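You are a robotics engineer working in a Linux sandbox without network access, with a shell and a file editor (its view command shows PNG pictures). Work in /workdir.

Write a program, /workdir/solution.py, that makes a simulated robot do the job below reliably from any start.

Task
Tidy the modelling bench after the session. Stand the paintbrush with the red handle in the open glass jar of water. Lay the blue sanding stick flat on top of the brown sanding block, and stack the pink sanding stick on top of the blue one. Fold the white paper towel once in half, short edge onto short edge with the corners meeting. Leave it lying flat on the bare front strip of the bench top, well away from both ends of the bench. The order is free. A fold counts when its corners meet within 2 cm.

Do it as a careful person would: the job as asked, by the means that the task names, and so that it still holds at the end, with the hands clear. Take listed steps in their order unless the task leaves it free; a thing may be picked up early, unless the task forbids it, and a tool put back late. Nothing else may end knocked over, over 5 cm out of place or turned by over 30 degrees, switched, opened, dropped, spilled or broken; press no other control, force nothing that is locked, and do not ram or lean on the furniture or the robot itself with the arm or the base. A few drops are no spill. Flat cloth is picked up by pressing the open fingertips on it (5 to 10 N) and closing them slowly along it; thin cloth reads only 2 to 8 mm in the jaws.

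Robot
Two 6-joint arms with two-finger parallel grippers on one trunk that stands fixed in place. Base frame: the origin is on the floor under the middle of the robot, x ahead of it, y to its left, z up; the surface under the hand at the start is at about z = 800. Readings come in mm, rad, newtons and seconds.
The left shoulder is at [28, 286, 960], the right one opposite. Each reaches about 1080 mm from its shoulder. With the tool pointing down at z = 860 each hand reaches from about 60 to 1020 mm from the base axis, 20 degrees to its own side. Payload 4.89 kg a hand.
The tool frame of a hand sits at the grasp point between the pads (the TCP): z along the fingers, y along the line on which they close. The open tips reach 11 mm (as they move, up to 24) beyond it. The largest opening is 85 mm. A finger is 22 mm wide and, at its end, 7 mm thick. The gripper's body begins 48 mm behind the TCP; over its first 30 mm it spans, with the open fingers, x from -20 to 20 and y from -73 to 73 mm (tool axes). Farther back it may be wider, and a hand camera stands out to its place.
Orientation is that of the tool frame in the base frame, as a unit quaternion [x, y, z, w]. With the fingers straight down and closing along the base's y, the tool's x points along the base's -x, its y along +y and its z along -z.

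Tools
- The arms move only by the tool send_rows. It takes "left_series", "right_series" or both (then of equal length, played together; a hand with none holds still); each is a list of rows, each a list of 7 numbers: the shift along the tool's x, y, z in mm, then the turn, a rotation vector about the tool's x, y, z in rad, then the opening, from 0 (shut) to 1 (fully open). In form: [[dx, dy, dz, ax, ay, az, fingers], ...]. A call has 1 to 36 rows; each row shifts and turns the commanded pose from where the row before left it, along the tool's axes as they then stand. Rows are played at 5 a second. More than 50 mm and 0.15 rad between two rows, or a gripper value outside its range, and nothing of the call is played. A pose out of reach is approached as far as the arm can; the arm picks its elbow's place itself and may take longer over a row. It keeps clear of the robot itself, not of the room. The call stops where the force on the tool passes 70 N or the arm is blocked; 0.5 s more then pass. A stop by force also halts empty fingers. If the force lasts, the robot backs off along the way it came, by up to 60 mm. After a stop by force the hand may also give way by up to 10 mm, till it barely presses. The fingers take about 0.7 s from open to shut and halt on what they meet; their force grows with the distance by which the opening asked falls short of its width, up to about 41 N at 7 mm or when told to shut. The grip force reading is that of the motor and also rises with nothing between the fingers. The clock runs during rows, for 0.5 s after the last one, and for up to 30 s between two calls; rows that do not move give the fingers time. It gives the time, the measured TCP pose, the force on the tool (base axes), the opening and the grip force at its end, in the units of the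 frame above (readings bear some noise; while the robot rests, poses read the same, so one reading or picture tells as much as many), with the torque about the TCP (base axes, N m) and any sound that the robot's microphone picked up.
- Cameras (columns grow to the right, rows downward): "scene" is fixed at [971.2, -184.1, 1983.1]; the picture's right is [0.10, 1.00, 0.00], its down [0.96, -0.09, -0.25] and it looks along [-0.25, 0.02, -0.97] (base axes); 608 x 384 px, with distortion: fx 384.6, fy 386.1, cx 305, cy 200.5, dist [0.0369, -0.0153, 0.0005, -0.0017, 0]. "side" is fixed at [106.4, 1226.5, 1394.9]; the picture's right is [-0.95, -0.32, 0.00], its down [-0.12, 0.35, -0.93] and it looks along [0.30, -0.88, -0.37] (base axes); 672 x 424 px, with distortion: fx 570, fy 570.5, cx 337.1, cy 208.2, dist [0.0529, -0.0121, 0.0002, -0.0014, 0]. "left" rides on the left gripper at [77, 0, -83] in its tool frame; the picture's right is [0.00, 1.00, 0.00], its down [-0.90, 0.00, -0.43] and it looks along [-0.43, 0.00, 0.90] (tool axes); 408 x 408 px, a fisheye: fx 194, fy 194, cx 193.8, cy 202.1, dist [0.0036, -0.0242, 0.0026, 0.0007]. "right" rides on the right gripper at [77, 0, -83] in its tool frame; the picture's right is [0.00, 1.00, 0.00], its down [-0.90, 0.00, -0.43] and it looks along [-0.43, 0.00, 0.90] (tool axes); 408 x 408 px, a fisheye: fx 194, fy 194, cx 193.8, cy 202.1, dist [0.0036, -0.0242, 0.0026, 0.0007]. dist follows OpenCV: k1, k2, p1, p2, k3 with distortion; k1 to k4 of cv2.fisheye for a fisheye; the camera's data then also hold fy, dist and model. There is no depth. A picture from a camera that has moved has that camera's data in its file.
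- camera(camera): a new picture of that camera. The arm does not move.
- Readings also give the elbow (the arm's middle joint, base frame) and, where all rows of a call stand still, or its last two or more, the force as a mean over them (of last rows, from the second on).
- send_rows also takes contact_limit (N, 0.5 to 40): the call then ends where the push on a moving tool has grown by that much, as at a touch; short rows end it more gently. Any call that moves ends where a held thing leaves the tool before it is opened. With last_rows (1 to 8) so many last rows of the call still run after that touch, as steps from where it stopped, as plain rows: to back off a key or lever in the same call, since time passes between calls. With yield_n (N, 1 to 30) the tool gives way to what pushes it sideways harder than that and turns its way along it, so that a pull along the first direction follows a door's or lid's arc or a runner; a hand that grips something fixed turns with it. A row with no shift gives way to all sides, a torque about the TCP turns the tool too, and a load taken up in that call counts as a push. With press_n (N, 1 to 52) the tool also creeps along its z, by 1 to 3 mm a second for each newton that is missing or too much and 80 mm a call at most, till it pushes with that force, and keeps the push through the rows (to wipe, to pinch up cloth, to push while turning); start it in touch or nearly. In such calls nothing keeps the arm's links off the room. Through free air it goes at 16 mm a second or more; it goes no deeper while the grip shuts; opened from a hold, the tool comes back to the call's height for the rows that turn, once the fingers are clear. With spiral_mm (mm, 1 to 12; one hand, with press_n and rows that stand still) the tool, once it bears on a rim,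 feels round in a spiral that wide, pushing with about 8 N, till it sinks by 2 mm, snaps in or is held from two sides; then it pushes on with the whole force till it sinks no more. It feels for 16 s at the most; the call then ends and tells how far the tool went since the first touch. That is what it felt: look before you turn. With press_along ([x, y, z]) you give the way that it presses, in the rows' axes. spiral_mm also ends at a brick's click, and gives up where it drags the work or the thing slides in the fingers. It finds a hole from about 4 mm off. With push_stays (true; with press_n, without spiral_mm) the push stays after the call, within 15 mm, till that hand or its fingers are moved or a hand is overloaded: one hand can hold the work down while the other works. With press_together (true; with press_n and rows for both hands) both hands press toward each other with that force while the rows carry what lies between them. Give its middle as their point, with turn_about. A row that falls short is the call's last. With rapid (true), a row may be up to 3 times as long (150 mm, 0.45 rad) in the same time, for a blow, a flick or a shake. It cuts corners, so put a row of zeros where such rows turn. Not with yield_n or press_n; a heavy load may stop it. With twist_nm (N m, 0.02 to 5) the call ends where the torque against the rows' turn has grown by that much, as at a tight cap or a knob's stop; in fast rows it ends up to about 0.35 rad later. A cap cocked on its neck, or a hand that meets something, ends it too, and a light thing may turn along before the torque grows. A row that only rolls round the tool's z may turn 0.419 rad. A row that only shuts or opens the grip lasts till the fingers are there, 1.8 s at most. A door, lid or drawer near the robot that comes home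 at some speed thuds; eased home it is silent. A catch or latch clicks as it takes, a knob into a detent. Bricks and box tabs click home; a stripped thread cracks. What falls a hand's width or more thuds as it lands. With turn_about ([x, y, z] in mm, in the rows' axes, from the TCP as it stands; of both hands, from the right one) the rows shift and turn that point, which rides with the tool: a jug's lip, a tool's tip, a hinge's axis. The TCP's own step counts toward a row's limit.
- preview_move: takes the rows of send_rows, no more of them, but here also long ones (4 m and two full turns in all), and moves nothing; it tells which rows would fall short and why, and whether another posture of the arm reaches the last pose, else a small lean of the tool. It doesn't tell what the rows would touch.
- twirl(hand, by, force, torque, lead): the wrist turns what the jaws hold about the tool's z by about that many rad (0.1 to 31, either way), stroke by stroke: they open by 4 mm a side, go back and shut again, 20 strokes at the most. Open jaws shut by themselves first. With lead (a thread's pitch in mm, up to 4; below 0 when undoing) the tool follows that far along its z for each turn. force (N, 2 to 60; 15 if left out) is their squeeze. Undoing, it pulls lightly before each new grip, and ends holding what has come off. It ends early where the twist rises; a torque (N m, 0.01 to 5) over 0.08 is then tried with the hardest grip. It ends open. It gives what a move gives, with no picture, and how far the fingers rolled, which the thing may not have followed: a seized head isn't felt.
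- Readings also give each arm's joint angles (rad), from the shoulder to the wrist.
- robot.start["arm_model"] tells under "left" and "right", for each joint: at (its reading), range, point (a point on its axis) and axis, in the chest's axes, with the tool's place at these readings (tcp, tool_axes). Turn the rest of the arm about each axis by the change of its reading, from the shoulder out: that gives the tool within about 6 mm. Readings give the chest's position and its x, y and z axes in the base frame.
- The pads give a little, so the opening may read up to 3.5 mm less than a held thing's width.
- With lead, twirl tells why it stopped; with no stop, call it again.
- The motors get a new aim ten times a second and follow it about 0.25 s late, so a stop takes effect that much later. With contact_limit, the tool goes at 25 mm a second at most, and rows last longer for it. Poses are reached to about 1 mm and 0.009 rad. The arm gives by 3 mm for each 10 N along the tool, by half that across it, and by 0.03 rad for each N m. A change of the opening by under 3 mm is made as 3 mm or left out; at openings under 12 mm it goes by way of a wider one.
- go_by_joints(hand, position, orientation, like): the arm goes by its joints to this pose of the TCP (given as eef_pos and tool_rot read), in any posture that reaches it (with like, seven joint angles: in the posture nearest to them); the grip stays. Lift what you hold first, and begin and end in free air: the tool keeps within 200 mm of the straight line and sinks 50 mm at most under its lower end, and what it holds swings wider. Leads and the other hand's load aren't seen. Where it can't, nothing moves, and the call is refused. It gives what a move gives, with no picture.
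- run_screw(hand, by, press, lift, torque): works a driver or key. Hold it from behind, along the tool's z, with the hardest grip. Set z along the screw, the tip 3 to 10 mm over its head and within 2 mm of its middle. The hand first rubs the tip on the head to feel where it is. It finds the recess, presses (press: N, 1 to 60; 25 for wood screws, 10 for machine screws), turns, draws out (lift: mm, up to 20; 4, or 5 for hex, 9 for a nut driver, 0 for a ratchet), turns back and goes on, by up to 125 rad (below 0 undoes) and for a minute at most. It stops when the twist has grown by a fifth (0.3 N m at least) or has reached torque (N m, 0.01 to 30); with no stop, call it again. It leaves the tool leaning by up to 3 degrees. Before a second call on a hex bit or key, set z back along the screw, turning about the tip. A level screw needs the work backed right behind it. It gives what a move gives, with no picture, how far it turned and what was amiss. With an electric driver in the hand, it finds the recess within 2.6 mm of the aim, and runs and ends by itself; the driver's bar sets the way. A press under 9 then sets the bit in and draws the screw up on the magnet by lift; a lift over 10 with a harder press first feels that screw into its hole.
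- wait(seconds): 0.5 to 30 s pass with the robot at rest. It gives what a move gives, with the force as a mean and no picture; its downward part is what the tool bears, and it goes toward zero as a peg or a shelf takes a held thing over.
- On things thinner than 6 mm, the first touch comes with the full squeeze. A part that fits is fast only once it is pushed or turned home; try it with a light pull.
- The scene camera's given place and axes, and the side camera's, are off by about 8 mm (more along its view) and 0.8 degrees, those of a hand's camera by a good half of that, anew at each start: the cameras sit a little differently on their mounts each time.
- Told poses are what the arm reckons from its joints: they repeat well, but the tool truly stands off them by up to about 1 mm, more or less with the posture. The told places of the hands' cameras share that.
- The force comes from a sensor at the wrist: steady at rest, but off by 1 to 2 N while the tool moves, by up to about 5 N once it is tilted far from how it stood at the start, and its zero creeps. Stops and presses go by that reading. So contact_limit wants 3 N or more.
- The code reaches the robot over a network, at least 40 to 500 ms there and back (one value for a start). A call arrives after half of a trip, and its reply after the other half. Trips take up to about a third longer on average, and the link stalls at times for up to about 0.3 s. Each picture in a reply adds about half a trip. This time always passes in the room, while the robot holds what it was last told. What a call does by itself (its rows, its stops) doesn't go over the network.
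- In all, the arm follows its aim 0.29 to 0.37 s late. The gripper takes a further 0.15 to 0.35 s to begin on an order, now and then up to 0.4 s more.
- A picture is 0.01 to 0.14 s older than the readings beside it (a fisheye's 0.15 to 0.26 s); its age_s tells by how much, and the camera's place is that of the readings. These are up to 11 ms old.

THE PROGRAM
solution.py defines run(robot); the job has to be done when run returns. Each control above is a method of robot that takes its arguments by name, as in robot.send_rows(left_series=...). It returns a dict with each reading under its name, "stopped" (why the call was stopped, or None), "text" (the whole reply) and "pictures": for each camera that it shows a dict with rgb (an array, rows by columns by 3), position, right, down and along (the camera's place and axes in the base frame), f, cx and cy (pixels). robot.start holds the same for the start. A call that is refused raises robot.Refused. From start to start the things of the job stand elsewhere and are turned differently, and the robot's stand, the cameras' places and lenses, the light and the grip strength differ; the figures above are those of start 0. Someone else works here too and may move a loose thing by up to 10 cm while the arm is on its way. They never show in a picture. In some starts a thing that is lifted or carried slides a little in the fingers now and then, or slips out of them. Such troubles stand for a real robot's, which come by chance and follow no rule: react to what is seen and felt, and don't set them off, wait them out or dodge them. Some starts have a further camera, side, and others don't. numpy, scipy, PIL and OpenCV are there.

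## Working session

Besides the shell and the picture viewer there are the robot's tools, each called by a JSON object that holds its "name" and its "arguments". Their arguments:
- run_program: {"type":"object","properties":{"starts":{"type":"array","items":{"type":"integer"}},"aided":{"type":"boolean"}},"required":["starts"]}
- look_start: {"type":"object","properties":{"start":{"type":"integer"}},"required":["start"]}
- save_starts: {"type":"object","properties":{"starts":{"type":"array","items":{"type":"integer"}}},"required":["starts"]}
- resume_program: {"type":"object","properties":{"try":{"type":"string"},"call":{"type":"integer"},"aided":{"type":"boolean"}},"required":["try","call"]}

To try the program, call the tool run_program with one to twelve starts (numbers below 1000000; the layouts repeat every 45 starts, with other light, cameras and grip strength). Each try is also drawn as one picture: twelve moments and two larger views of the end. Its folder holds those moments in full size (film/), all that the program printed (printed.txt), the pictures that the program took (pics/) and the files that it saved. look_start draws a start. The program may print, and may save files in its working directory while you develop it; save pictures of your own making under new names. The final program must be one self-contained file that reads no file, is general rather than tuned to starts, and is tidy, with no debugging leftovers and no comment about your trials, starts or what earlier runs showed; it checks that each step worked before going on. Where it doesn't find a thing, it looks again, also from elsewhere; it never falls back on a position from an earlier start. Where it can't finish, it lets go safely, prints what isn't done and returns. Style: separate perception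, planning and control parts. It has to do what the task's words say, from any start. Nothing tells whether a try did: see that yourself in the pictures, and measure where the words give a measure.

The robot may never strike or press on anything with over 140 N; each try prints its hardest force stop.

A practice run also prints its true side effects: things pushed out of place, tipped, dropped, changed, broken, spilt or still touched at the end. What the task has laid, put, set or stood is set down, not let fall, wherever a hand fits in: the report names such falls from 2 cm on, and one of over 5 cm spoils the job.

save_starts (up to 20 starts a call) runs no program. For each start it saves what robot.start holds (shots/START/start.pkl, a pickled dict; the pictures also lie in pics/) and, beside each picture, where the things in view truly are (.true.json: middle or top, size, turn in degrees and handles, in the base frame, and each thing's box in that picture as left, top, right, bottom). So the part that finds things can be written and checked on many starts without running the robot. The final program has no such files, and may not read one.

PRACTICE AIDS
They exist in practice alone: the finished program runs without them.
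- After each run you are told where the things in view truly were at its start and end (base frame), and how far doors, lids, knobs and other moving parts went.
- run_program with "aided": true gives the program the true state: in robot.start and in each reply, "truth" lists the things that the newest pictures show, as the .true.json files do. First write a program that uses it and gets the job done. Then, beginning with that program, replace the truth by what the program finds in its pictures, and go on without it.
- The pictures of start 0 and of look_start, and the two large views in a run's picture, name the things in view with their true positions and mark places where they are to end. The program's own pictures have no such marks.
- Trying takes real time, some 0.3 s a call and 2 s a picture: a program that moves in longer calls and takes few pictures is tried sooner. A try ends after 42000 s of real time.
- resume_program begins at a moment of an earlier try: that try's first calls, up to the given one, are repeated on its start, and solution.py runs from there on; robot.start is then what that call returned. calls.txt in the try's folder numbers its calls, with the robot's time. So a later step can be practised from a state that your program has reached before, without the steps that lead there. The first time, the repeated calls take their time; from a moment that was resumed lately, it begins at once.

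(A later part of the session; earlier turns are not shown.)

```bash
cd /workdir; cat src/b_eyes.py src/c_kin.py src/d_control.py
```

```text
SURE = 0.25  # the least quality at which a thing counts as seen

# The heights above the bench at which a thing's frame can rest.
BLOCK_TOP = MAT[2] + BLOCK[2]
LEVELS = {"block": (MAT[2],), "jar": (0,), "towel": (0,), "brush": (BRUSH_RADIUS,),
          "blue": (0, BLOCK_TOP), "pink": (0, BLOCK_TOP, BLOCK_TOP + STICK[2])}
LONG_THINGS = ("blue", "pink", "brush")
BRUSH_AT_REST = (24.5, JAR_FLOOR + 0.5, 0.56)  # leaning on the jar's rim
BRUSH_REVERSED = level_frame(-BRUSH_LENGTH - 42, 0, 0, np.pi)  # the red handle in the same place, the bristles at its other end


def closeness(shape, view, pose):
    """From 0 to 1, how much a view can tell about a thing at pose."""
    distance = np.linalg.norm(apply(pose, shape.middle) - view.pose[:3, 3])
    return min(1.0, (330 / distance) ** 2) * shape.marks(view, pose[None])[1].mean()


def support(shape, views, pose):
    return sum(shape.quality(view, pose) * closeness(shape, view, pose) for view in views)


def agreed(shape, views, pose):
    """Whether a thing shows from two sides; what only looks like it from one place does not count."""
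    return len(views) == 1 or sum(shape.quality(view, pose) > SURE / 2 for view in views) > 1


def settled(name, views, pose):
    """A long thing's frame at its true height: level where it can rest, unless two views clearly show otherwise."""
    shape = SHAPES[name]
    ray = apply(pose, shape.middle) - np.mean([view.pose[:3, 3] for view in views], 0)
    poses = np.array([fit(shape, views, shifted(pose, ray / ray[2] * (BENCH_Z + level - pose[2, 3])), (4, 4, 0, 0, 0, 0.03))
                      for level in LEVELS[name]])
    level = poses[shape.score(views, poses).argmax()]
    free = fit(shape, views, level, (6, 6, 8, 0.03 * (name != "brush"), 0.1, 0.04), 28)
    return free if len(views) > 1 and shape.score(views, np.array([free, level])) @ (1, -1) > 0.08 else level


class Eyes:
    """Takes pictures and finds the things of the job in them. What is not seen is given as None."""

    def __init__(self, robot):
        self.robot = robot
        pictures = robot.start["pictures"]
        self.mounts = {hand: inverse(tool_pose(robot.start, hand)) @ camera_pose(pictures[hand]) for hand in HANDS}
        self.errors = dict.fromkeys(HANDS, np.eye(4))
        self.bench = None

    def view(self, camera, picture, readings):
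        told = camera_pose(picture)
        if camera not in HANDS:
            return View(picture, told)
        return View(picture, told @ self.errors[camera], told @ inverse(self.mounts[camera]), readings[camera + "_grip_width"])

    def look(self, camera, readings):
        return self.view(camera, self.robot.camera(camera=camera)["pictures"][camera], readings)

    def rough_bench(self, views):
        """The bench's frame, to within a few centimetres, from where the mat shows."""
        mat = SHAPES["mat"]
        poses = nudges(np.array(list(itertools.product(
            np.arange(500, 1150, 14), np.arange(-400, 400, 14), [BENCH_Z], [0], [0], np.arange(-3, 4) * 0.07))))
        scores = mat.score(views, poses, 14)
        if scores.max() < 0.15:
            return None
        return fit(mat, views, poses[scores.argmax()], (8, 8, 0, 0, 0, 0.04), margin=12) @ inverse(frame(MAT_ON_BENCH))

    def calibrate(self, views, rough_bench):
        """Corrects the hands' cameras, and their views, by these views of the mat, and places the bench exactly."""
        every = views["left"] + views["right"]
        mat = fit(SHAPES["mat"], every, rough_bench @ frame(MAT_ON_BENCH), (14, 14, 0, 0, 0, 0.04), margin=6)
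        errors, mat = mount_errors(views, mat)
        corrected = {view: view.pose @ errors[hand] for hand in HANDS for view in views[hand]}
        scores = [[SHAPES["mat"].score([view], (view.pose @ inverse(corrected[view]) @ mat)[None])[0] for view in views[hand]]
                  for hand in HANDS]
        if np.mean(scores, 1).min() < SURE:
            raise Trouble("the cutting mat does not show clearly")
        for view, pose in corrected.items():
            view.pose = pose
        self.errors = {hand: self.errors[hand] @ errors[hand] for hand in HANDS}
        self.bench = mat @ inverse(frame(MAT_ON_BENCH))

    def track(self, name, views, guess):
        """The thing's frame if it lies about at guess, in the same plane."""
        shape = SHAPES[name]
        guesses = [guess, guess @ BRUSH_REVERSED] if name == "brush" else [guess]
        poses = np.array([fit(shape, views, guess, (6, 5, 0, 0, 0, 0.05 * (shape.period > 0))) for guess in guesses])
        pose = poses[shape.score(views, poses).argmax()]
        return pose if max(shape.quality(view, pose) for view in views) > SURE else None

    def search(self, name, views, around=None):
        """The thing's frame, wherever on the bench, or around a point, the views show it."""
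        shape = SHAPES[name]
        found = [pose for view in views for level in LEVELS[name]
                 for pose in best_placings(shape, [view], likely_spots(shape, view, raised(self.bench, level), around), 3)
                 if shape.quality(view, pose) > SURE and support(shape, views, pose) > SURE]
        for pose in sorted(found, key=lambda pose: -support(shape, views, pose))[:4]:
            near = [view for view in views if closeness(shape, view, pose) > 0.3] or views
            pose = self.track(name, near, pose)
            if pose is not None and name in LONG_THINGS:
                pose = settled(name, near, pose)
            if pose is not None and agreed(shape, near, pose):
                return pose
        return None

    def held(self, name, view, grasp):
        """The grasp as the hand's camera shows it now: the thing may have slid or pivoted in the fingers."""
        shape = SHAPES[name]
        grip = apply(grasp, (0, 0, tip_reach(shape.width))) * (1, 0, 0)
        pose = fit_held(shape, view, view.tool @ inverse(grasp), grip)
        return inverse(pose) @ view.tool if shape.marks(view, pose[None], 1.5)[0].mean() > SURE else None

    def standing_brush(self, views, jar):
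        """The brush's frame if it stands in the jar."""
        shape = SHAPES["brush"]
        poses = np.array([brush_in_jar(jar, heading, *BRUSH_AT_REST) for heading in np.arange(0, 2 * np.pi, 0.03)])
        pose = fit(shape, views, poses[shape.score(views, poses, 3).argmax()], (2, 3, 3, 0, 0.04, 0.04))
        return pose if max(shape.quality(view, pose) for view in views) > 0.45 else None

    def brush(self, views, around, jar):
        """The brush's frame, standing in the jar or lying around a point; it cannot lie where the jar stands."""
        pose = self.standing_brush(views, jar)
        if pose is None:
            pose = self.search("brush", views, around)
            if pose is not None and np.linalg.norm((apply(pose, SHAPES["brush"].edges[:, :3]) - jar[:3, 3])[:, :2], axis=1).min() < JAR_RADIUS - 5:
                return None
        return pose

    def folded_towel(self, views, guess):
        """The towel's frame if it lies about at guess and is no longer than its two halves laid on each other."""
        for shape in map(Sheet, TOWEL[0] / 2 - np.array((24, 18, 30, 12, 36, 6, 42))):  # the fold's shaded back hardly shows
            pose = fit(shape, views, guess, (10, 8, 0, 0, 0, 0.06))
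            if max(shape.quality(view, pose) for view in views) > SURE * 0.7:
                return pose
        return None


# ======================================================================================
# 3. Planning
# ======================================================================================

PATH_SHARES = np.linspace(0, 1, 41)
ROW_TURN = 0.135


class Arm:
    """Kinematics of one arm in its elbow-up posture, for stacks of tool frames."""

    def __init__(self, hand, model, chest):
        point = np.array(model["point"]) + chest
        across = np.array(model["axis"][1])
        in_plane = point - np.outer(point @ across, across)
        self.side = 1.0 if hand == "left" else -1.0
        self.base = point[0]
        self.upper = np.linalg.norm(in_plane[3] - in_plane[1])
        self.fore = np.linalg.norm(in_plane[4] - in_plane[3])
        self.offset = abs((point[5] - point[0]) @ across)
        self.wrist = np.linalg.norm(np.cross(point[5] - point[6], model["axis"][6]))
        self.tool = abs((np.array(model["tcp"]) + chest - point[5]) @ model["axis"][6])
        self.limits = np.array(model["range"])[[0, 1, 3, 4, 5, 6]]
        self.limits[2] = 0.12, 2.77  # neither stretched out nor folded up

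    def solve(self, poses):
        """Joint angles, their least distance from a limit, and the places of the joints."""
        x, z = poses[:, :3, 0], poses[:, :3, 2]
        wrist3 = poses[:, :3, 3] - self.tool * z
        out = wrist3 - self.base
        radius = np.hypot(out[:, 0], out[:, 1])
        heading = np.arctan2(out[:, 1], out[:, 0]) + self.side * np.arcsin(np.minimum(self.offset / radius, 1))
        ahead = np.stack([np.cos(heading), np.sin(heading), 0 * heading], 1)
        across = np.cross(UP, ahead)
        link = unit(np.cross(z, across))
        wrist2 = wrist3 - self.wrist * link
        far, high = np.sum((wrist2 - self.base) * ahead, 1), wrist2[:, 2] - self.base[2]
        bend = (far ** 2 + high ** 2 - self.upper ** 2 - self.fore ** 2) / (2 * self.upper * self.fore)
        elbow = np.arccos(np.clip(bend, -1, 1))
        shoulder = np.arctan2(far, high) - np.arctan2(self.fore * np.sin(elbow), self.upper + self.fore * np.cos(elbow))
        pitch = np.arctan2(-link[:, 2], np.sum(link * ahead, 1))
        roll = np.arcsin(np.clip(np.sum(z * across, 1), -1, 1))
        spin = np.arctan2(np.sum(np.cross(link, x) * z, 1), -np.sum(link * x, 1))
        joints = np.stack([-self.side * heading, shoulder, elbow, shoulder + elbow - pitch,
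                           np.pi / 2 + self.side * roll, self.side * spin], 1)
        slack = np.minimum(joints - self.limits[:, 0], self.limits[:, 1] - joints).min(1)
        slack = np.minimum.reduce([slack, 1.0 - np.abs(roll), (radius - 1.4 * self.offset) / self.offset])
        elbow_at = self.base + self.upper * (ahead * np.sin(shoulder)[:, None] + UP * np.cos(shoulder)[:, None])
        outward = self.side * self.offset * across
        return joints, slack, (outward, elbow_at, wrist2, wrist3)

    def tool_frame(self, joints):
        """The tool's frame at these joint angles."""
        turned, shoulder, elbow, wrist, roll, spin = joints
        ahead = turn(-UP * self.side * turned)[:, 0]
        across = np.cross(UP, ahead)
        link = turn(across * (shoulder + elbow - wrist)) @ ahead
        z = turn(link * self.side * (roll - np.pi / 2)) @ np.cross(across, link)
        x = turn(-z * self.side * spin) @ -link
        wrist1 = self.base + turn(across * shoulder) @ UP * self.upper + turn(across * (shoulder + elbow)) @ UP * self.fore
        tcp = wrist1 - self.side * self.offset * across + self.wrist * link + self.tool * z
        return frame(tcp, np.column_stack([x, np.cross(z, x), z]))

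    def spheres(self, poses, opening):
        """Spheres (pose, sphere, xyz and radius) that cover hand and wrist, the forearm, and the rest."""
        outward, elbow, wrist2, wrist3 = self.solve(poses)[2]

        def chain(start, end, radii):
            centres = start[:, None] + (end - start)[:, None] * np.linspace(0, 1, len(radii))[:, None]
            return np.dstack([centres, np.broadcast_to(radii, centres.shape[:2])])

        base = np.broadcast_to(self.base, elbow.shape)
        hand = [placed_spheres(poses, hand_spheres(opening)), chain(wrist3, wrist2, (55, 55))]
        forearm = [chain(wrist2 + outward / 2, wrist2 + outward, (46, 60)),
                   chain(wrist2 + outward, elbow, (46, 46, 46, 46, 50, 68))]
        rest = [chain(base - UP * 140, base, (72, 64, 66)), chain(base - outward, elbow - outward, (72, 55, 52, 52, 55, 72))]
        return [np.concatenate(part, 1) for part in (hand, forearm, rest)]

    def swing(self, start, goal):
        """A path from start to goal with all joints turning evenly."""
        first, last = self.solve(np.array([start, goal]))[0]
        return np.array([self.tool_frame(first + (last - first) * share) for share in PATH_SHARES])


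def hand_spheres(opening):
    """Spheres (x, y, z, radius) in the tool's frame that cover fingers, body and camera."""
    half, tip = opening / 2, tip_reach(opening)
    knuckle = 48 + opening / 8
    spheres = [(0, 0, -70, 32), (0, 0, -100, 42), (0, 0, -140, 42), (0, 0, -190, 46), (0, 0, -275, 45),
               (85, 0, -92, 27), (55, 0, -112, 18)]
    for side in (-1, 1):
        spheres += [(x, side * (half + 4), tip - depth, 7) for x in (-6, 6) for depth in (7, 20)]
        spheres += [(0, side * (half + 8), tip - 36, 15), (0, side * (half + 20), tip - 52, 18),
                    (0, side * (half + 20 + knuckle) / 2, -48, 19), (0, side * knuckle, -68, 19)]
    return np.array(spheres, float)


def placed_spheres(poses, spheres):
    centres = np.einsum("nij,kj->nki", poses[:, :3, :3], spheres[:, :3]) + poses[:, None, :3, 3]
    return np.dstack([centres, np.broadcast_to(spheres[:, 3], centres.shape[:2])])


def sphere_gap(these, those):
    """For each pose, the least gap between two sets of spheres."""
    between = np.linalg.norm(these[:, :, None, :3] - those[:, None, :, :3], axis=-1)
    return (between - these[:, :, None, 3] - those[:, None, :, 3]).min((1, 2))


def split_axes(axes):
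    """Tool axes as a yaw with the fingers down, followed by a swing about a level axis."""
    pivot = np.cross(-UP, axes[:, 2])
    swing = unit(pivot) * np.arctan2(np.linalg.norm(pivot), -axes[2, 2])
    upright = turn(-swing) @ axes
    return yaw_of(upright), upright.T @ swing


def blend(start, goal, corners=(), winding=0):
    """A path from start to goal by way of corners; winding adds whole turns about the vertical."""
    (yaw0, swing0), (yaw1, swing1) = split_axes(start[:3, :3]), split_axes(goal[:3, :3])
    yaw = wrap(yaw1 - yaw0) + 2 * np.pi * winding
    stops = np.array([start[:3, 3], *corners, goal[:3, 3]])
    way = np.r_[0, np.cumsum(np.linalg.norm(np.diff(stops, axis=0), axis=1) + 1e-6)]
    places = np.column_stack([np.interp(PATH_SHARES * way[-1], way, column) for column in stops.T])
    return np.array([frame(place, tool_axes(yaw0 + yaw * share) @ turn(swing0 + (swing1 - swing0) * share))
                     for place, share in zip(places, PATH_SHARES)])


def in_rows(path, step):
    """Frames, one a row and at most step apart, that follow a path; they speed up and slow down gently."""
    turns = Rotation.from_matrix(path[:, :3, :3])
    lengths = np.maximum(np.linalg.norm(np.diff(path[:, :3, 3], axis=0), axis=1) / step,
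                         (turns[:-1].inv() * turns[1:]).magnitude() / ROW_TURN)
    way = np.r_[0, np.cumsum(lengths + 1e-9)]
    for count in itertools.count(1):
        speed = np.minimum(np.minimum(np.arange(count), np.arange(count)[::-1]) + 1, 3.0)
        if speed.sum() / speed.max() >= way[-1] and count >= min(2 * way[-1], 5):
            break
    marks = np.minimum(np.cumsum(speed) / speed.sum(), 1) * way[-1]
    places = np.column_stack([np.interp(marks, way, column) for column in path[:, :3, 3].T])
    return np.array([frame(place, axes) for place, axes in zip(places, Slerp(way, turns)(marks).as_matrix())])


def glide(start, goal, step):
    """The rows of a straight move."""
    return in_rows(blend(start, goal), step)


# ======================================================================================
# 4. Control
# ======================================================================================

class Hands:
    """Moves the arms along tracks of tool frames and works the grippers."""

    def __init__(self, robot, planner):
        self.robot, self.planner = robot, planner
        self.state = robot.start
        self.asked = {hand: min(self.width(hand), FULL_OPENING) for hand in HANDS}

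    def pose(self, hand):
        return tool_pose(self.state, hand)

    def width(self, hand):
        return self.state[hand + "_grip_width"]

    def play(self, tracks, openings=None, **options):
        """Plays a track for each given hand, together, while the openings change evenly. Tells why it stopped."""
        count = max(len(track) for track in tracks.values())
        grips = {hand: np.linspace(self.asked[hand], (openings or {}).get(hand, self.asked[hand]), count + 1)[1:]
                 for hand in tracks}
        for first in range(0, count, 36):
            rows = {hand + "_series": [] for hand in tracks}
            for hand, track in tracks.items():
                before = self.pose(hand)
                for index in range(first, min(first + 36, count)):
                    after = track[min(index, len(track) - 1)]
                    self.asked[hand] = grips[hand][index]
                    rows[hand + "_series"].append(row_between(before, after, self.asked[hand]))
                    before = after
            try:
                self.state = self.robot.send_rows(**rows, **options)
            except self.robot.Refused as refusal:
                raise Trouble(f"a move was refused: {refusal}") from refusal
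            if self.state["stopped"]:
                return self.state["stopped"]
        return None

    def follow(self, tracks, openings=None):
        """Plays tracks through free air and makes sure that the hands have arrived."""
        stopped = self.play(tracks, openings)
        if stopped:
            raise Trouble(stopped)
        for hand, track in tracks.items():
            self.check_arrival(hand, track[-1], 8)

    def check_arrival(self, hand, goal, tolerance):
        if np.linalg.norm(self.pose(hand)[:3, 3] - goal[:3, 3]) > tolerance:
            raise Trouble(f"the {hand} hand fell short")

    def straight(self, hand, goal, step):
        track = glide(self.pose(hand), goal, step)
        if not self.planner.can_follow(hand, track):
            raise NoWay(f"the {hand} hand cannot go straight there")
        return track

    def line(self, goals, step=25.0, opening=None):
        """Straight moves of one hand or both."""
        self.follow({hand: self.straight(hand, goal, step) for hand, goal in goals.items()},
                    None if opening is None else dict.fromkeys(goals, opening))

    def travel(self, goals, opening=None, load=None):
        """Takes hands to far poses over the things on the bench; load is what a single hand carries."""
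        widest = max([opening or 0.0] + [self.width(hand) for hand in goals])
        for tracks in self.planner.routes({hand: self.pose(hand) for hand in HANDS}, goals, widest, load):
            self.follow(tracks, None if opening is None else dict.fromkeys(tracks, opening))

    def make_room(self, hand):
        """Sends the other hand home; this one goes too if it is in the way."""
        other = other_hand(hand)
        if apart(self.pose(other), self.planner.home(other)) > 30:
            try:
                self.travel({other: self.planner.home(other)})
            except NoWay:
                self.travel({each: self.planner.home(each) for each in HANDS})

    def grip(self, hands, opening, rows=1):
        self.follow({hand: [self.pose(hand)] * rows for hand in hands}, dict.fromkeys(hands, opening))

    def pinch(self):
        """Both hands press their open fingertips on the cloth under them and shut them slowly; tells whether both hold it."""
        for rows, opening in ((8, PINCH_OPENING), (12, 0.0)):
            tracks = {hand: [self.pose(hand) @ frame((0.025 * row * (opening == 0), 0, 0)) for row in range(1, rows + 1)]
                      for hand in HANDS}
            stopped = self.play(tracks, dict.fromkeys(HANDS, opening), press_n=8.0)
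            if stopped:
                raise Trouble(stopped)
        return self.hold_cloth()

    def hold_cloth(self):
        return all(0.5 < self.width(hand) < 12 for hand in HANDS)

    def feel(self, hand, goal, force=3.5, step=2.5):
        """Goes slowly towards goal until the hand touches something; tells whether it did."""
        stopped = self.play({hand: self.straight(hand, goal, step)}, contact_limit=force)
        if stopped and "as much as was asked" not in stopped:
            raise Trouble(stopped)
        if not stopped:
            self.check_arrival(hand, goal, 4)
        return bool(stopped)

    def feel_down(self, hand, depth, force=3.5):
        return self.feel(hand, raised(self.pose(hand), -depth), force)

    def withdraw(self, hand, opening):
        """Draws an empty hand out backwards from what it has let go, and lifts it."""
        with suppress(NoWay):
            self.line({hand: backed_off(self.pose(hand), 45)}, step=15)
        self.line({hand: raised(self.pose(hand), 45)}, opening=opening)


def row_between(before, after, opening):
    step = inverse(before) @ after
    return [*map(float, step[:3, 3]), *map(float, Rotation.from_matrix(step[:3, :3]).as_rotvec()),
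            float(np.clip(opening / FULL_OPENING, 0, 1))]
```

```bash
cd /workdir; cat src/c_plan.py
```

```text
def other_hand(hand):
    return HANDS[1 - HANDS.index(hand)]


def backed_off(pose, distance):
    return shifted(pose, -pose[:3, 2] * distance)


class Handling:
    """How a long, thin thing is taken from the bench. A grasp is the tool's frame in the thing's frame."""

    def __init__(self, width, opening, squeeze, ends, floor, spare, choices):
        self.width, self.opening, self.squeeze, self.floor, self.spare = width, opening, squeeze, floor, spare
        self.spine = np.array([(x, 0, floor + 4) for x in np.linspace(*ends, 9)])
        self.costs = np.array([choice[0] for choice in choices])
        # The jaws may come down askew; shutting, they line the thing up.
        self.approaches = np.array([self.grasp(x, yaw + skew, lean) for _, x, yaw, skew, lean in choices])
        self.grasps = np.array([self.grasp(x, yaw, lean) for _, x, yaw, _, lean in choices])

    def grasp(self, x, yaw, lean):
        """The fingertips' lowest corners stay just above what the thing lies on."""
        height = self.floor + self.spare + FINGER_HALF_WIDTH * abs(np.sin(lean))
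        return tool_at((x, 0, height), tool_axes(yaw, lean), self.width)

    def load(self, grasp):
        """Spheres in the tool's frame that cover the held thing."""
        return np.c_[apply(inverse(grasp), self.spine), np.full(len(self.spine), 10.0)]

    def crowding(self, thing, others):
        """For each approach, a cost if an open finger would come down on one of the other things' points."""
        others = others[others[:, 2] > thing[2, 3] + self.floor + 0.5]
        tips = np.array([(x, side * (self.opening / 2 + 4), tip_reach(self.opening), 0) for x in (-7, 7) for side in (-1, 1)])
        tips = placed_spheres(thing @ self.approaches, tips)
        gaps = np.linalg.norm(tips[:, :, None, :2] - others[:, :2], axis=-1).min((1, 2), initial=99)
        return np.clip(14 - gaps, 0, 8) * 0.6


# Leaning the tool along a stick lengthens the arm's reach.
STICK_HANDLING = Handling(STICK[1], 44.0, 11.0, (-STICK[0] / 2, STICK[0] / 2), 0.0, 1.0, [
    (abs(lean) * (4 if lean > 0 else 6) + abs(x) / 20, x, yaw, 0, lean)
    for yaw in (0, np.pi) for lean in (0, 0.15, 0.3, 0.45, -0.15, -0.3) for x in (0, 15, -15, 30, -30)])
# The brush is held behind its middle, the camera towards the bristles.
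BRUSH_HANDLING = Handling(6.0, 26.0, 3.5, (-BRUSH_LENGTH, 0), -BRUSH_RADIUS, 0.1, [
    (abs(lean - 0.3) * 3 + min(abs(x + 110) / 12, 2) + abs(skew) * 6, x, 0, skew, lean)
    for lean in (0.3, 0, 0.5, -0.3) for x in (-110, -120, -132, -90, -60) for skew in (0, 0.2, -0.2)])
HANDLINGS = {"blue": STICK_HANDLING, "pink": STICK_HANDLING, "brush": BRUSH_HANDLING}
RELAY_COST = 2.5
SAFE_HEIGHT = 95.0
# The brush on its way into the jar: its tip's offset from the jar's axis, its tip's height, and its slant.
DIP_STAGES = [(0, JAR_HEIGHT + 35, 0.33), (0, JAR_HEIGHT + 13, 0.33), (0, JAR_HEIGHT - 5, 0.33), (12, 22, 0.36), (14, JAR_FLOOR + 3, 0.38)]


def top_points(name, pose):
    """Points that cover a thing's upper face."""
    if name == "brush":
        return apply(pose, [(x, 0, BRUSH_RADIUS) for x in np.linspace(-BRUSH_LENGTH, 0, 30)])
    size = {"block": BLOCK, "towel": TOWEL, "jar": (100, 100, JAR_HEIGHT)}.get(name, STICK)
    return apply(pose, footprint(size, 7.0) + UP * size[2])


def rests_on(stick, base, height, along, across):
    """Whether a stick lies level at this height above the frame base, within along and across of its middle."""
    x, y, z = (inverse(base) @ stick)[:3, 3]
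    return abs(stick[2, 2]) > np.cos(0.1) and abs(z - height) < 4 and abs(x) < along and abs(y) < across


def stacked(upper, lower):
    """Whether one stick lies squarely on the other."""
    return rests_on(upper, lower, STICK[2], 25, 5) and abs(wrap(yaw_of(upper) - yaw_of(lower), np.pi)) < 0.12


def stands(brush):
    return brush[2, 0] < -0.6


def shift_between(a, b):
    """How far a hand's width of a thing has gone from one frame to the other."""
    return apart(a, b) + 60 * abs(wrap(yaw_of(a) - yaw_of(b)))


def places_on_block(block):
    """(cost, frame) for a stick on the middle of the block, best along it."""
    top = raised(block, BLOCK[2])
    return [(abs(np.sin(yaw)) * 2, top @ level_frame(0, 0, 0, yaw)) for yaw in np.arange(24) * np.pi / 12]


def places_on_stick(stick):
    return [(0.0, raised(stick, STICK[2]) @ level_frame(0, 0, 0, yaw)) for yaw in (0, np.pi)]


PINCH_OPENING = 52.0
PINCH_INSET = 16.0   # from the towel's long edges
PINCH_AIM = -2.0     # along the towel: the half that ends on top loses less length in the fold
FOLD_RETREAT = (30.0, 0.0, 22.0)


def towel_grips(crease, height, opening=0.0, lean=0.0):
    """Each hand's pose with its fingertips above the frame crease, closing along its x, the camera outward."""
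    poses = {}
    for hand, side in zip(HANDS, (1, -1)):
        axes = turn((0, lean, 0)) @ tool_axes(side * np.pi / 2)
        poses[hand] = crease @ tool_at((0, side * (TOWEL[1] / 2 - PINCH_INSET), height), axes, opening)
    return poses


def fold_paths(place, hang):
    """Each hand's path that lays the towel, its halves hanging this far, down as a folded sheet around place.

    The ends are first dragged lightly over the bench until both trail, or one of them might roll under.
    """
    profile = (-185, -170, -35, 44), (hang + 12, hang + 1, hang - 16, 8)
    xs = np.interp(PATH_SHARES, (0, 1), (profile[0][0], profile[0][-1]))
    grips = [towel_grips(place @ frame((x, 0, 0)), np.interp(x, *profile), lean=0.7 * share) for x, share in zip(xs, PATH_SHARES)]
    return {hand: np.array([grip[hand] for grip in grips]) for hand in HANDS}


class Planner:
    """Chooses grasps, places and routes that the arms can reach and that keep clear of the room."""

    def __init__(self, start):
        chest = np.array(start["chest position"])
        self.arms = {hand: Arm(hand, start["arm_model"][hand], chest) for hand in HANDS}
        self.bench = None
        self.jar = None
        self.brush_in_jar = False
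        self.random = np.random.default_rng(0)

    def home(self, hand):
        """Where a hand waits, clear of the other arm's work."""
        side = self.arms[hand].side
        return frame((400, side * 520, BENCH_Z + 270), tool_axes(np.pi + side * 0.3))

    # ---- room to move

    def can_follow(self, hand, track):
        """Whether the arm reaches the end of a track without having to wind its wrist round."""
        joints, slack, _ = self.arms[hand].solve(track)
        return slack[-1] > 0.025 and np.abs(np.diff(joints[:, 5])).max(initial=0) < 1.0

    def clearance(self, hand, poses, opening, load=None, other=None):
        """For each pose, how far arm and load stay from everything; far below zero if it is out of reach."""
        poses = np.asarray(poses)
        arm = self.arms[hand]
        result = np.full(len(poses), -1000.0)
        reached = arm.solve(poses)[1] > 0.01
        if not reached.any():
            return result
        wrist, forearm, rest = arm.spheres(poses[reached], opening)
        bulky = wrist[:, wrist[0, :, 3] > 12]
        if load is not None:
            wrist = np.concatenate([wrist, placed_spheres(poses[reached], load)], 1)
        moving = np.concatenate([wrist, forearm], 1)
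        gaps = [(self.room_distance(moving[..., :3]) - moving[..., 3]).min(1),
                (bulky[..., 2] - bulky[..., 3]).min(1) - BENCH_Z + 10, sphere_gap(wrist, rest)]
        if other is not None:
            others = other[reached] if other.ndim == 3 else other[None]
            their_arm = np.concatenate(self.arms[other_hand(hand)].spheres(others, FULL_OPENING), 1)
            gaps.append(sphere_gap(moving[:, moving[0, :, 3] > 9], their_arm[:, their_arm[0, :, 3] > 12]) - 10)
        result[reached] = np.minimum.reduce(gaps)
        return result

    def room_distance(self, points):
        distances = [box_distance(points, box) for box in STAND]
        if self.bench is not None:
            on_bench = apply(inverse(self.bench), points)
            distances += [box_distance(on_bench, box) for box in KEEP_OUT]
        if self.jar is not None:
            off = points - self.jar[:3, 3]
            beside = np.linalg.norm(off[..., :2], axis=-1)
            # The jar's place is known better than the furniture's, so it needs less margin.
            distances.append(np.hypot(np.maximum(beside - JAR_RADIUS, 0), np.maximum(off[..., 2] - JAR_HEIGHT, 0)) + 6)
            if self.brush_in_jar:
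                distances.append(np.hypot(np.maximum(beside - 90, 0), np.maximum(off[..., 2] - BRUSH_LENGTH, 0)))
        return np.minimum.reduce(distances)

    def penalty(self, hand, poses, opening):
        """For each pose, a cost of working there: nothing where there is room, endless where there is none."""
        poses = np.asarray(poses)
        flat = poses.reshape(-1, 4, 4)
        gap = self.clearance(hand, flat, opening, other=self.home(other_hand(hand)))
        joints, slack, _ = self.arms[hand].solve(flat)
        cost = np.maximum(0, 30 - gap) / 10 + np.maximum(0, 0.2 - slack) * 6 + np.maximum(0, 0.65 - joints[:, 2]) * 5
        return np.where((gap < 10) | (slack < 0.05) | (joints[:, 2] < 0.38), np.inf, cost).reshape(poses.shape[:-2])

    def visit_penalty(self, hand, poses, opening):
        """The penalty for coming down to each pose from above."""
        above = np.array(poses)
        above[..., 2, 3] += 75
        return np.maximum(self.penalty(hand, poses, opening), self.penalty(hand, above, opening))

    def routes(self, starts, goals, opening, load=None):
        """Moves, each with the rows of one hand or both, that take the hands to their goals."""
        if len(goals) == 2:
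            together = {hand: self.route(hand, starts[hand], goals[hand], opening) for hand in HANDS}
            rows = np.arange(max(map(len, together.values())))
            left, right = (track[np.minimum(rows, len(track) - 1)] for track in together.values())
            if self.clearance("left", left, opening, other=right).min() > -5:
                return [together]
        for order in itertools.permutations(goals):
            poses, moves = dict(starts), []
            try:
                for hand in order:
                    moves.append({hand: self.route(hand, poses[hand], goals[hand], opening, load, poses[other_hand(hand)])})
                    poses[hand] = goals[hand]
                return moves
            except NoWay:
                continue
        raise NoWay("there is no free way for the " + " and the ".join(goals) + " hand")

    def route(self, hand, start, goal, opening, load=None, other=None):
        """The rows from start to goal: up to a safe height, across, and down."""
        step = 45.0 if load is None else 35.0
        ends = self.clearance(hand, [start, goal], opening, load, other)
        needed = min(12.0, ends[ends > -999].min(initial=15) - 3)
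        for across in self.crossings(hand, start, goal, opening, load):
            spin = self.arms[hand].solve(across)[0][:, 5]
            if np.abs(np.diff(spin)).max() > 1.0:
                continue
            legs = [blend(start, across[0]), across, blend(across[-1], goal)]
            if min(self.clearance(hand, leg, opening, load, other).min() for leg in legs) >= needed:
                moving = [leg for leg in legs if np.abs(leg - leg[0]).max() > 1e-3] or legs[:1]
                return np.concatenate([in_rows(leg, step) for leg in moving])
        raise NoWay(f"no free way for the {hand} hand")

    def crossings(self, hand, start, goal, opening, load):
        """Paths from above start to above goal, the best first. A load goes low over the bare strip if it can."""
        low_points = np.array([(0, 0, tip_reach(opening), 0)] if load is None else load)

        def lifted(path, extra, may_go_low=False):
            points = placed_spheres(path, low_points)[..., :3]
            floor = self.carrying_height(points) if may_go_low else SAFE_HEIGHT
            height = path[:, 2, 3] + np.maximum(BENCH_Z + floor + extra - points[..., 2], 0).max(1)
            height = ndimage.uniform_filter1d(ndimage.maximum_filter1d(height, 5, mode="nearest"), 5, mode="nearest")
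            return np.array([raised(pose, z - pose[2, 3]) for pose, z in zip(path, height)])

        def lane(x):
            return [np.r_[x, end[1:3, 3]] for end in (start, goal)]

        windings = (0, 1, -1)
        if load is not None and abs(start[1, 3] - goal[1, 3]) > 120:
            for x, winding in itertools.product((50, 0, 100), windings):
                yield lifted(blend(start, goal, lane(self.bench[0, 3] + x), winding), 0, True)
        for extra in (0, 55, 125):
            for winding in windings:
                yield lifted(blend(start, goal, (), winding), extra, load is not None)
            yield lifted(self.arms[hand].swing(start, goal), extra)
            for x, winding in itertools.product((480, 580), windings):
                yield lifted(blend(start, goal, lane(x), winding), extra)

    def carrying_height(self, points):
        """How high above the bench these points of a load have to be."""
        on_bench = apply(inverse(self.bench), points)
        heights = np.where(on_bench[..., 0] < STRIP_HALF[0] + 20, 35.0, 62.0)
        near_jar = self.jar is None or np.linalg.norm((points - self.jar[:3, 3])[..., :2], axis=-1) < 120
        return np.where(near_jar, SAFE_HEIGHT, heights)

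    def viewpoint(self, hand, point, height, yaw=np.pi, earlier=()):
        """A pose from which the hand's camera looks down on point, its fingers out of the way, apart from earlier poses."""
        outward = unit((point - self.arms[hand].base) * (1, 1, 0))
        costs, poses = [], []
        for swing, lean, out, up in itertools.product(np.arange(-6, 6) * np.pi / 6, (0, 0.25, 0.5), (0, -60, 60, -120, 120, -200), (0, 60)):
            camera_side = turn(UP * (yaw + swing))[:, 0]
            tip = np.r_[point[:2], BENCH_Z + height + up] + outward * out - camera_side * 25
            poses.append(tool_at(tip, tool_axes(yaw + swing, np.sign(camera_side @ outward) * lean)))
            baseline = min([90] + [apart(poses[-1] @ frame(CAMERA), pose @ frame(CAMERA)) for pose in earlier])
            costs.append(abs(swing) * 0.5 + lean * 2 + (abs(out) + up) / 60 + (90 - baseline) / 20)
        costs = costs + self.penalty(hand, poses, FULL_OPENING)
        if not np.isfinite(costs.min()):
            raise NoWay(f"no place for the {hand} hand to look from")
        return poses[costs.argmin()]

    # ---- errands: taking a thing from where it lies to where it belongs

    def errand(self, handling, thing, others, finish, relays, setbacks):
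        """(hand, approach, grasp, relay): the best way to take thing so that the errand can be finished.

        finish(hand, grasps) gives the cost of finishing with each grasp. Where it is better to lay the
        thing down first, on one of the (cost, frame) relays, and to take it anew, relay is that frame.
        The more setbacks there have been, the more the choice varies.
        """
        def by_hand(cost):
            return np.array([cost(hand) for hand in HANDS])

        def taking(place):
            return by_hand(lambda hand: self.visit_penalty(hand, place @ handling.approaches, handling.opening)) + handling.costs

        take = taking(thing) + handling.crowding(thing, others) + self.random.random(len(handling.costs)) * setbacks
        onward = by_hand(lambda hand: finish(hand, handling.grasps))
        best, chosen = take + onward, None
        for cost, relay in sorted(relays, key=lambda option: option[0]):
            if take.min() + RELAY_COST + cost + (onward + handling.costs).min() >= best.min():
                break
            lay = by_hand(lambda hand: self.visit_penalty(hand, relay @ handling.grasps, handling.opening))
            total = take + lay + RELAY_COST + cost + (taking(relay) + onward).min()
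            if total.min() < best.min():
                best, chosen = total, relay
        if not np.isfinite(best.min()):
            raise NoWay("no hand can take it there")
        hand, index = np.unravel_index(best.argmin(), best.shape)
        return HANDS[hand], handling.approaches[index], handling.grasps[index], chosen

    def relays(self, handling, side, others):
        """(cost, frame) of free places on the front strip, on this side (1: left), to lay a thing down."""
        places = []
        middle = frame(-handling.spine.mean(0) * (1, 0, 0) - UP * handling.floor)
        for x, y, yaw in itertools.product((0, 50, -50), (170, 230, 290, 360), np.arange(8) * np.pi / 4):
            place = self.bench @ level_frame(x, 50 + side * y, 0, yaw) @ middle
            spine = apply(place, handling.spine)
            free = np.linalg.norm(spine[:, None, :2] - others[:, :2], axis=-1).min(initial=99) > 45
            if free and np.abs(apply(inverse(self.bench), spine)[:, 0]).max() < STRIP_HALF[0] - 8:
                places.append((abs(x) / 200 + (y - 170) / 200, place))
        return places

    def best_place(self, hand, handling, grasps, places):
        """For each grasp, the least cost of laying the thing on one of the (cost, frame) places, and that frame."""
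        frames = np.array([place for _, place in places])
        costs = self.visit_penalty(hand, frames[None] @ np.asarray(grasps)[:, None], handling.opening)
        costs = costs + [cost for cost, _ in places]
        return costs.min(1), frames[costs.argmin(1)]

    def beside(self, hand, goal, width):
        """A pose above goal and a little aside, from where the camera sees a thing of this width past the held stick."""
        back = -unit(goal[:3, 0] * (1, 1, 0))
        poses = [shifted(goal, goal[:3, 1] * side * (width / 2 + 32) + back * away + UP * 55) for away in (35, 0) for side in (1, -1)]
        poses.append(raised(goal, 70))
        return poses[(self.penalty(hand, poses, STICK[1]) + (0, 0, 1, 1, 9)).argmin()]

    def fold_place(self, towel, others):
        """The frame on the front strip where the towel is best laid down folded: near, free and in both arms' reach."""
        costs, places = [], []
        for x, y in itertools.product((25, 10, -5), np.arange(-150, 151, 25)):
            place = level_frame(self.bench[0, 3] + x, y, BENCH_Z)
            covered = np.all(np.abs(apply(inverse(place), others) + (60, 0, 0)) < (140, TOWEL[1] / 2 + 15, 99), 1).any()
            reach = max(self.penalty(hand, [*path[::10], shifted(path[-1], FOLD_RETREAT)], 0.0).max()
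                        for hand, path in fold_paths(place, 115).items())
            costs.append(reach + (25 - x) / 30 + abs(y - towel[1, 3]) / 150 + 10 * covered)
            places.append(place)
        if not np.isfinite(min(costs)):
            raise NoWay("there is no room to lay the towel down")
        return places[np.argmin(costs)]

    def dip_heading(self, hand, grasps):
        """For each grasp, the least cost of standing the brush in the jar, and the side to do it from."""
        towards_base = self.arms[hand].base - self.jar[:3, 3]
        swings = np.arange(-8, 8) * np.pi / 8
        headings = np.arctan2(towards_base[1], towards_base[0]) + swings
        distinct, index = np.unique(grasps, axis=0, return_inverse=True)
        stages = np.array([[brush_in_jar(self.jar, heading, *DIP_STAGES[k]) for k in (0, -1)] for heading in headings])
        costs = self.penalty(hand, stages[None] @ distinct[:, None, None], BRUSH_HANDLING.opening).max(2)
        costs = costs + np.abs(swings) * 0.3 + 3.0 * (hand == "left")
        return costs.min(1)[index.ravel()], headings[costs.argmin(1)][index.ravel()]
```

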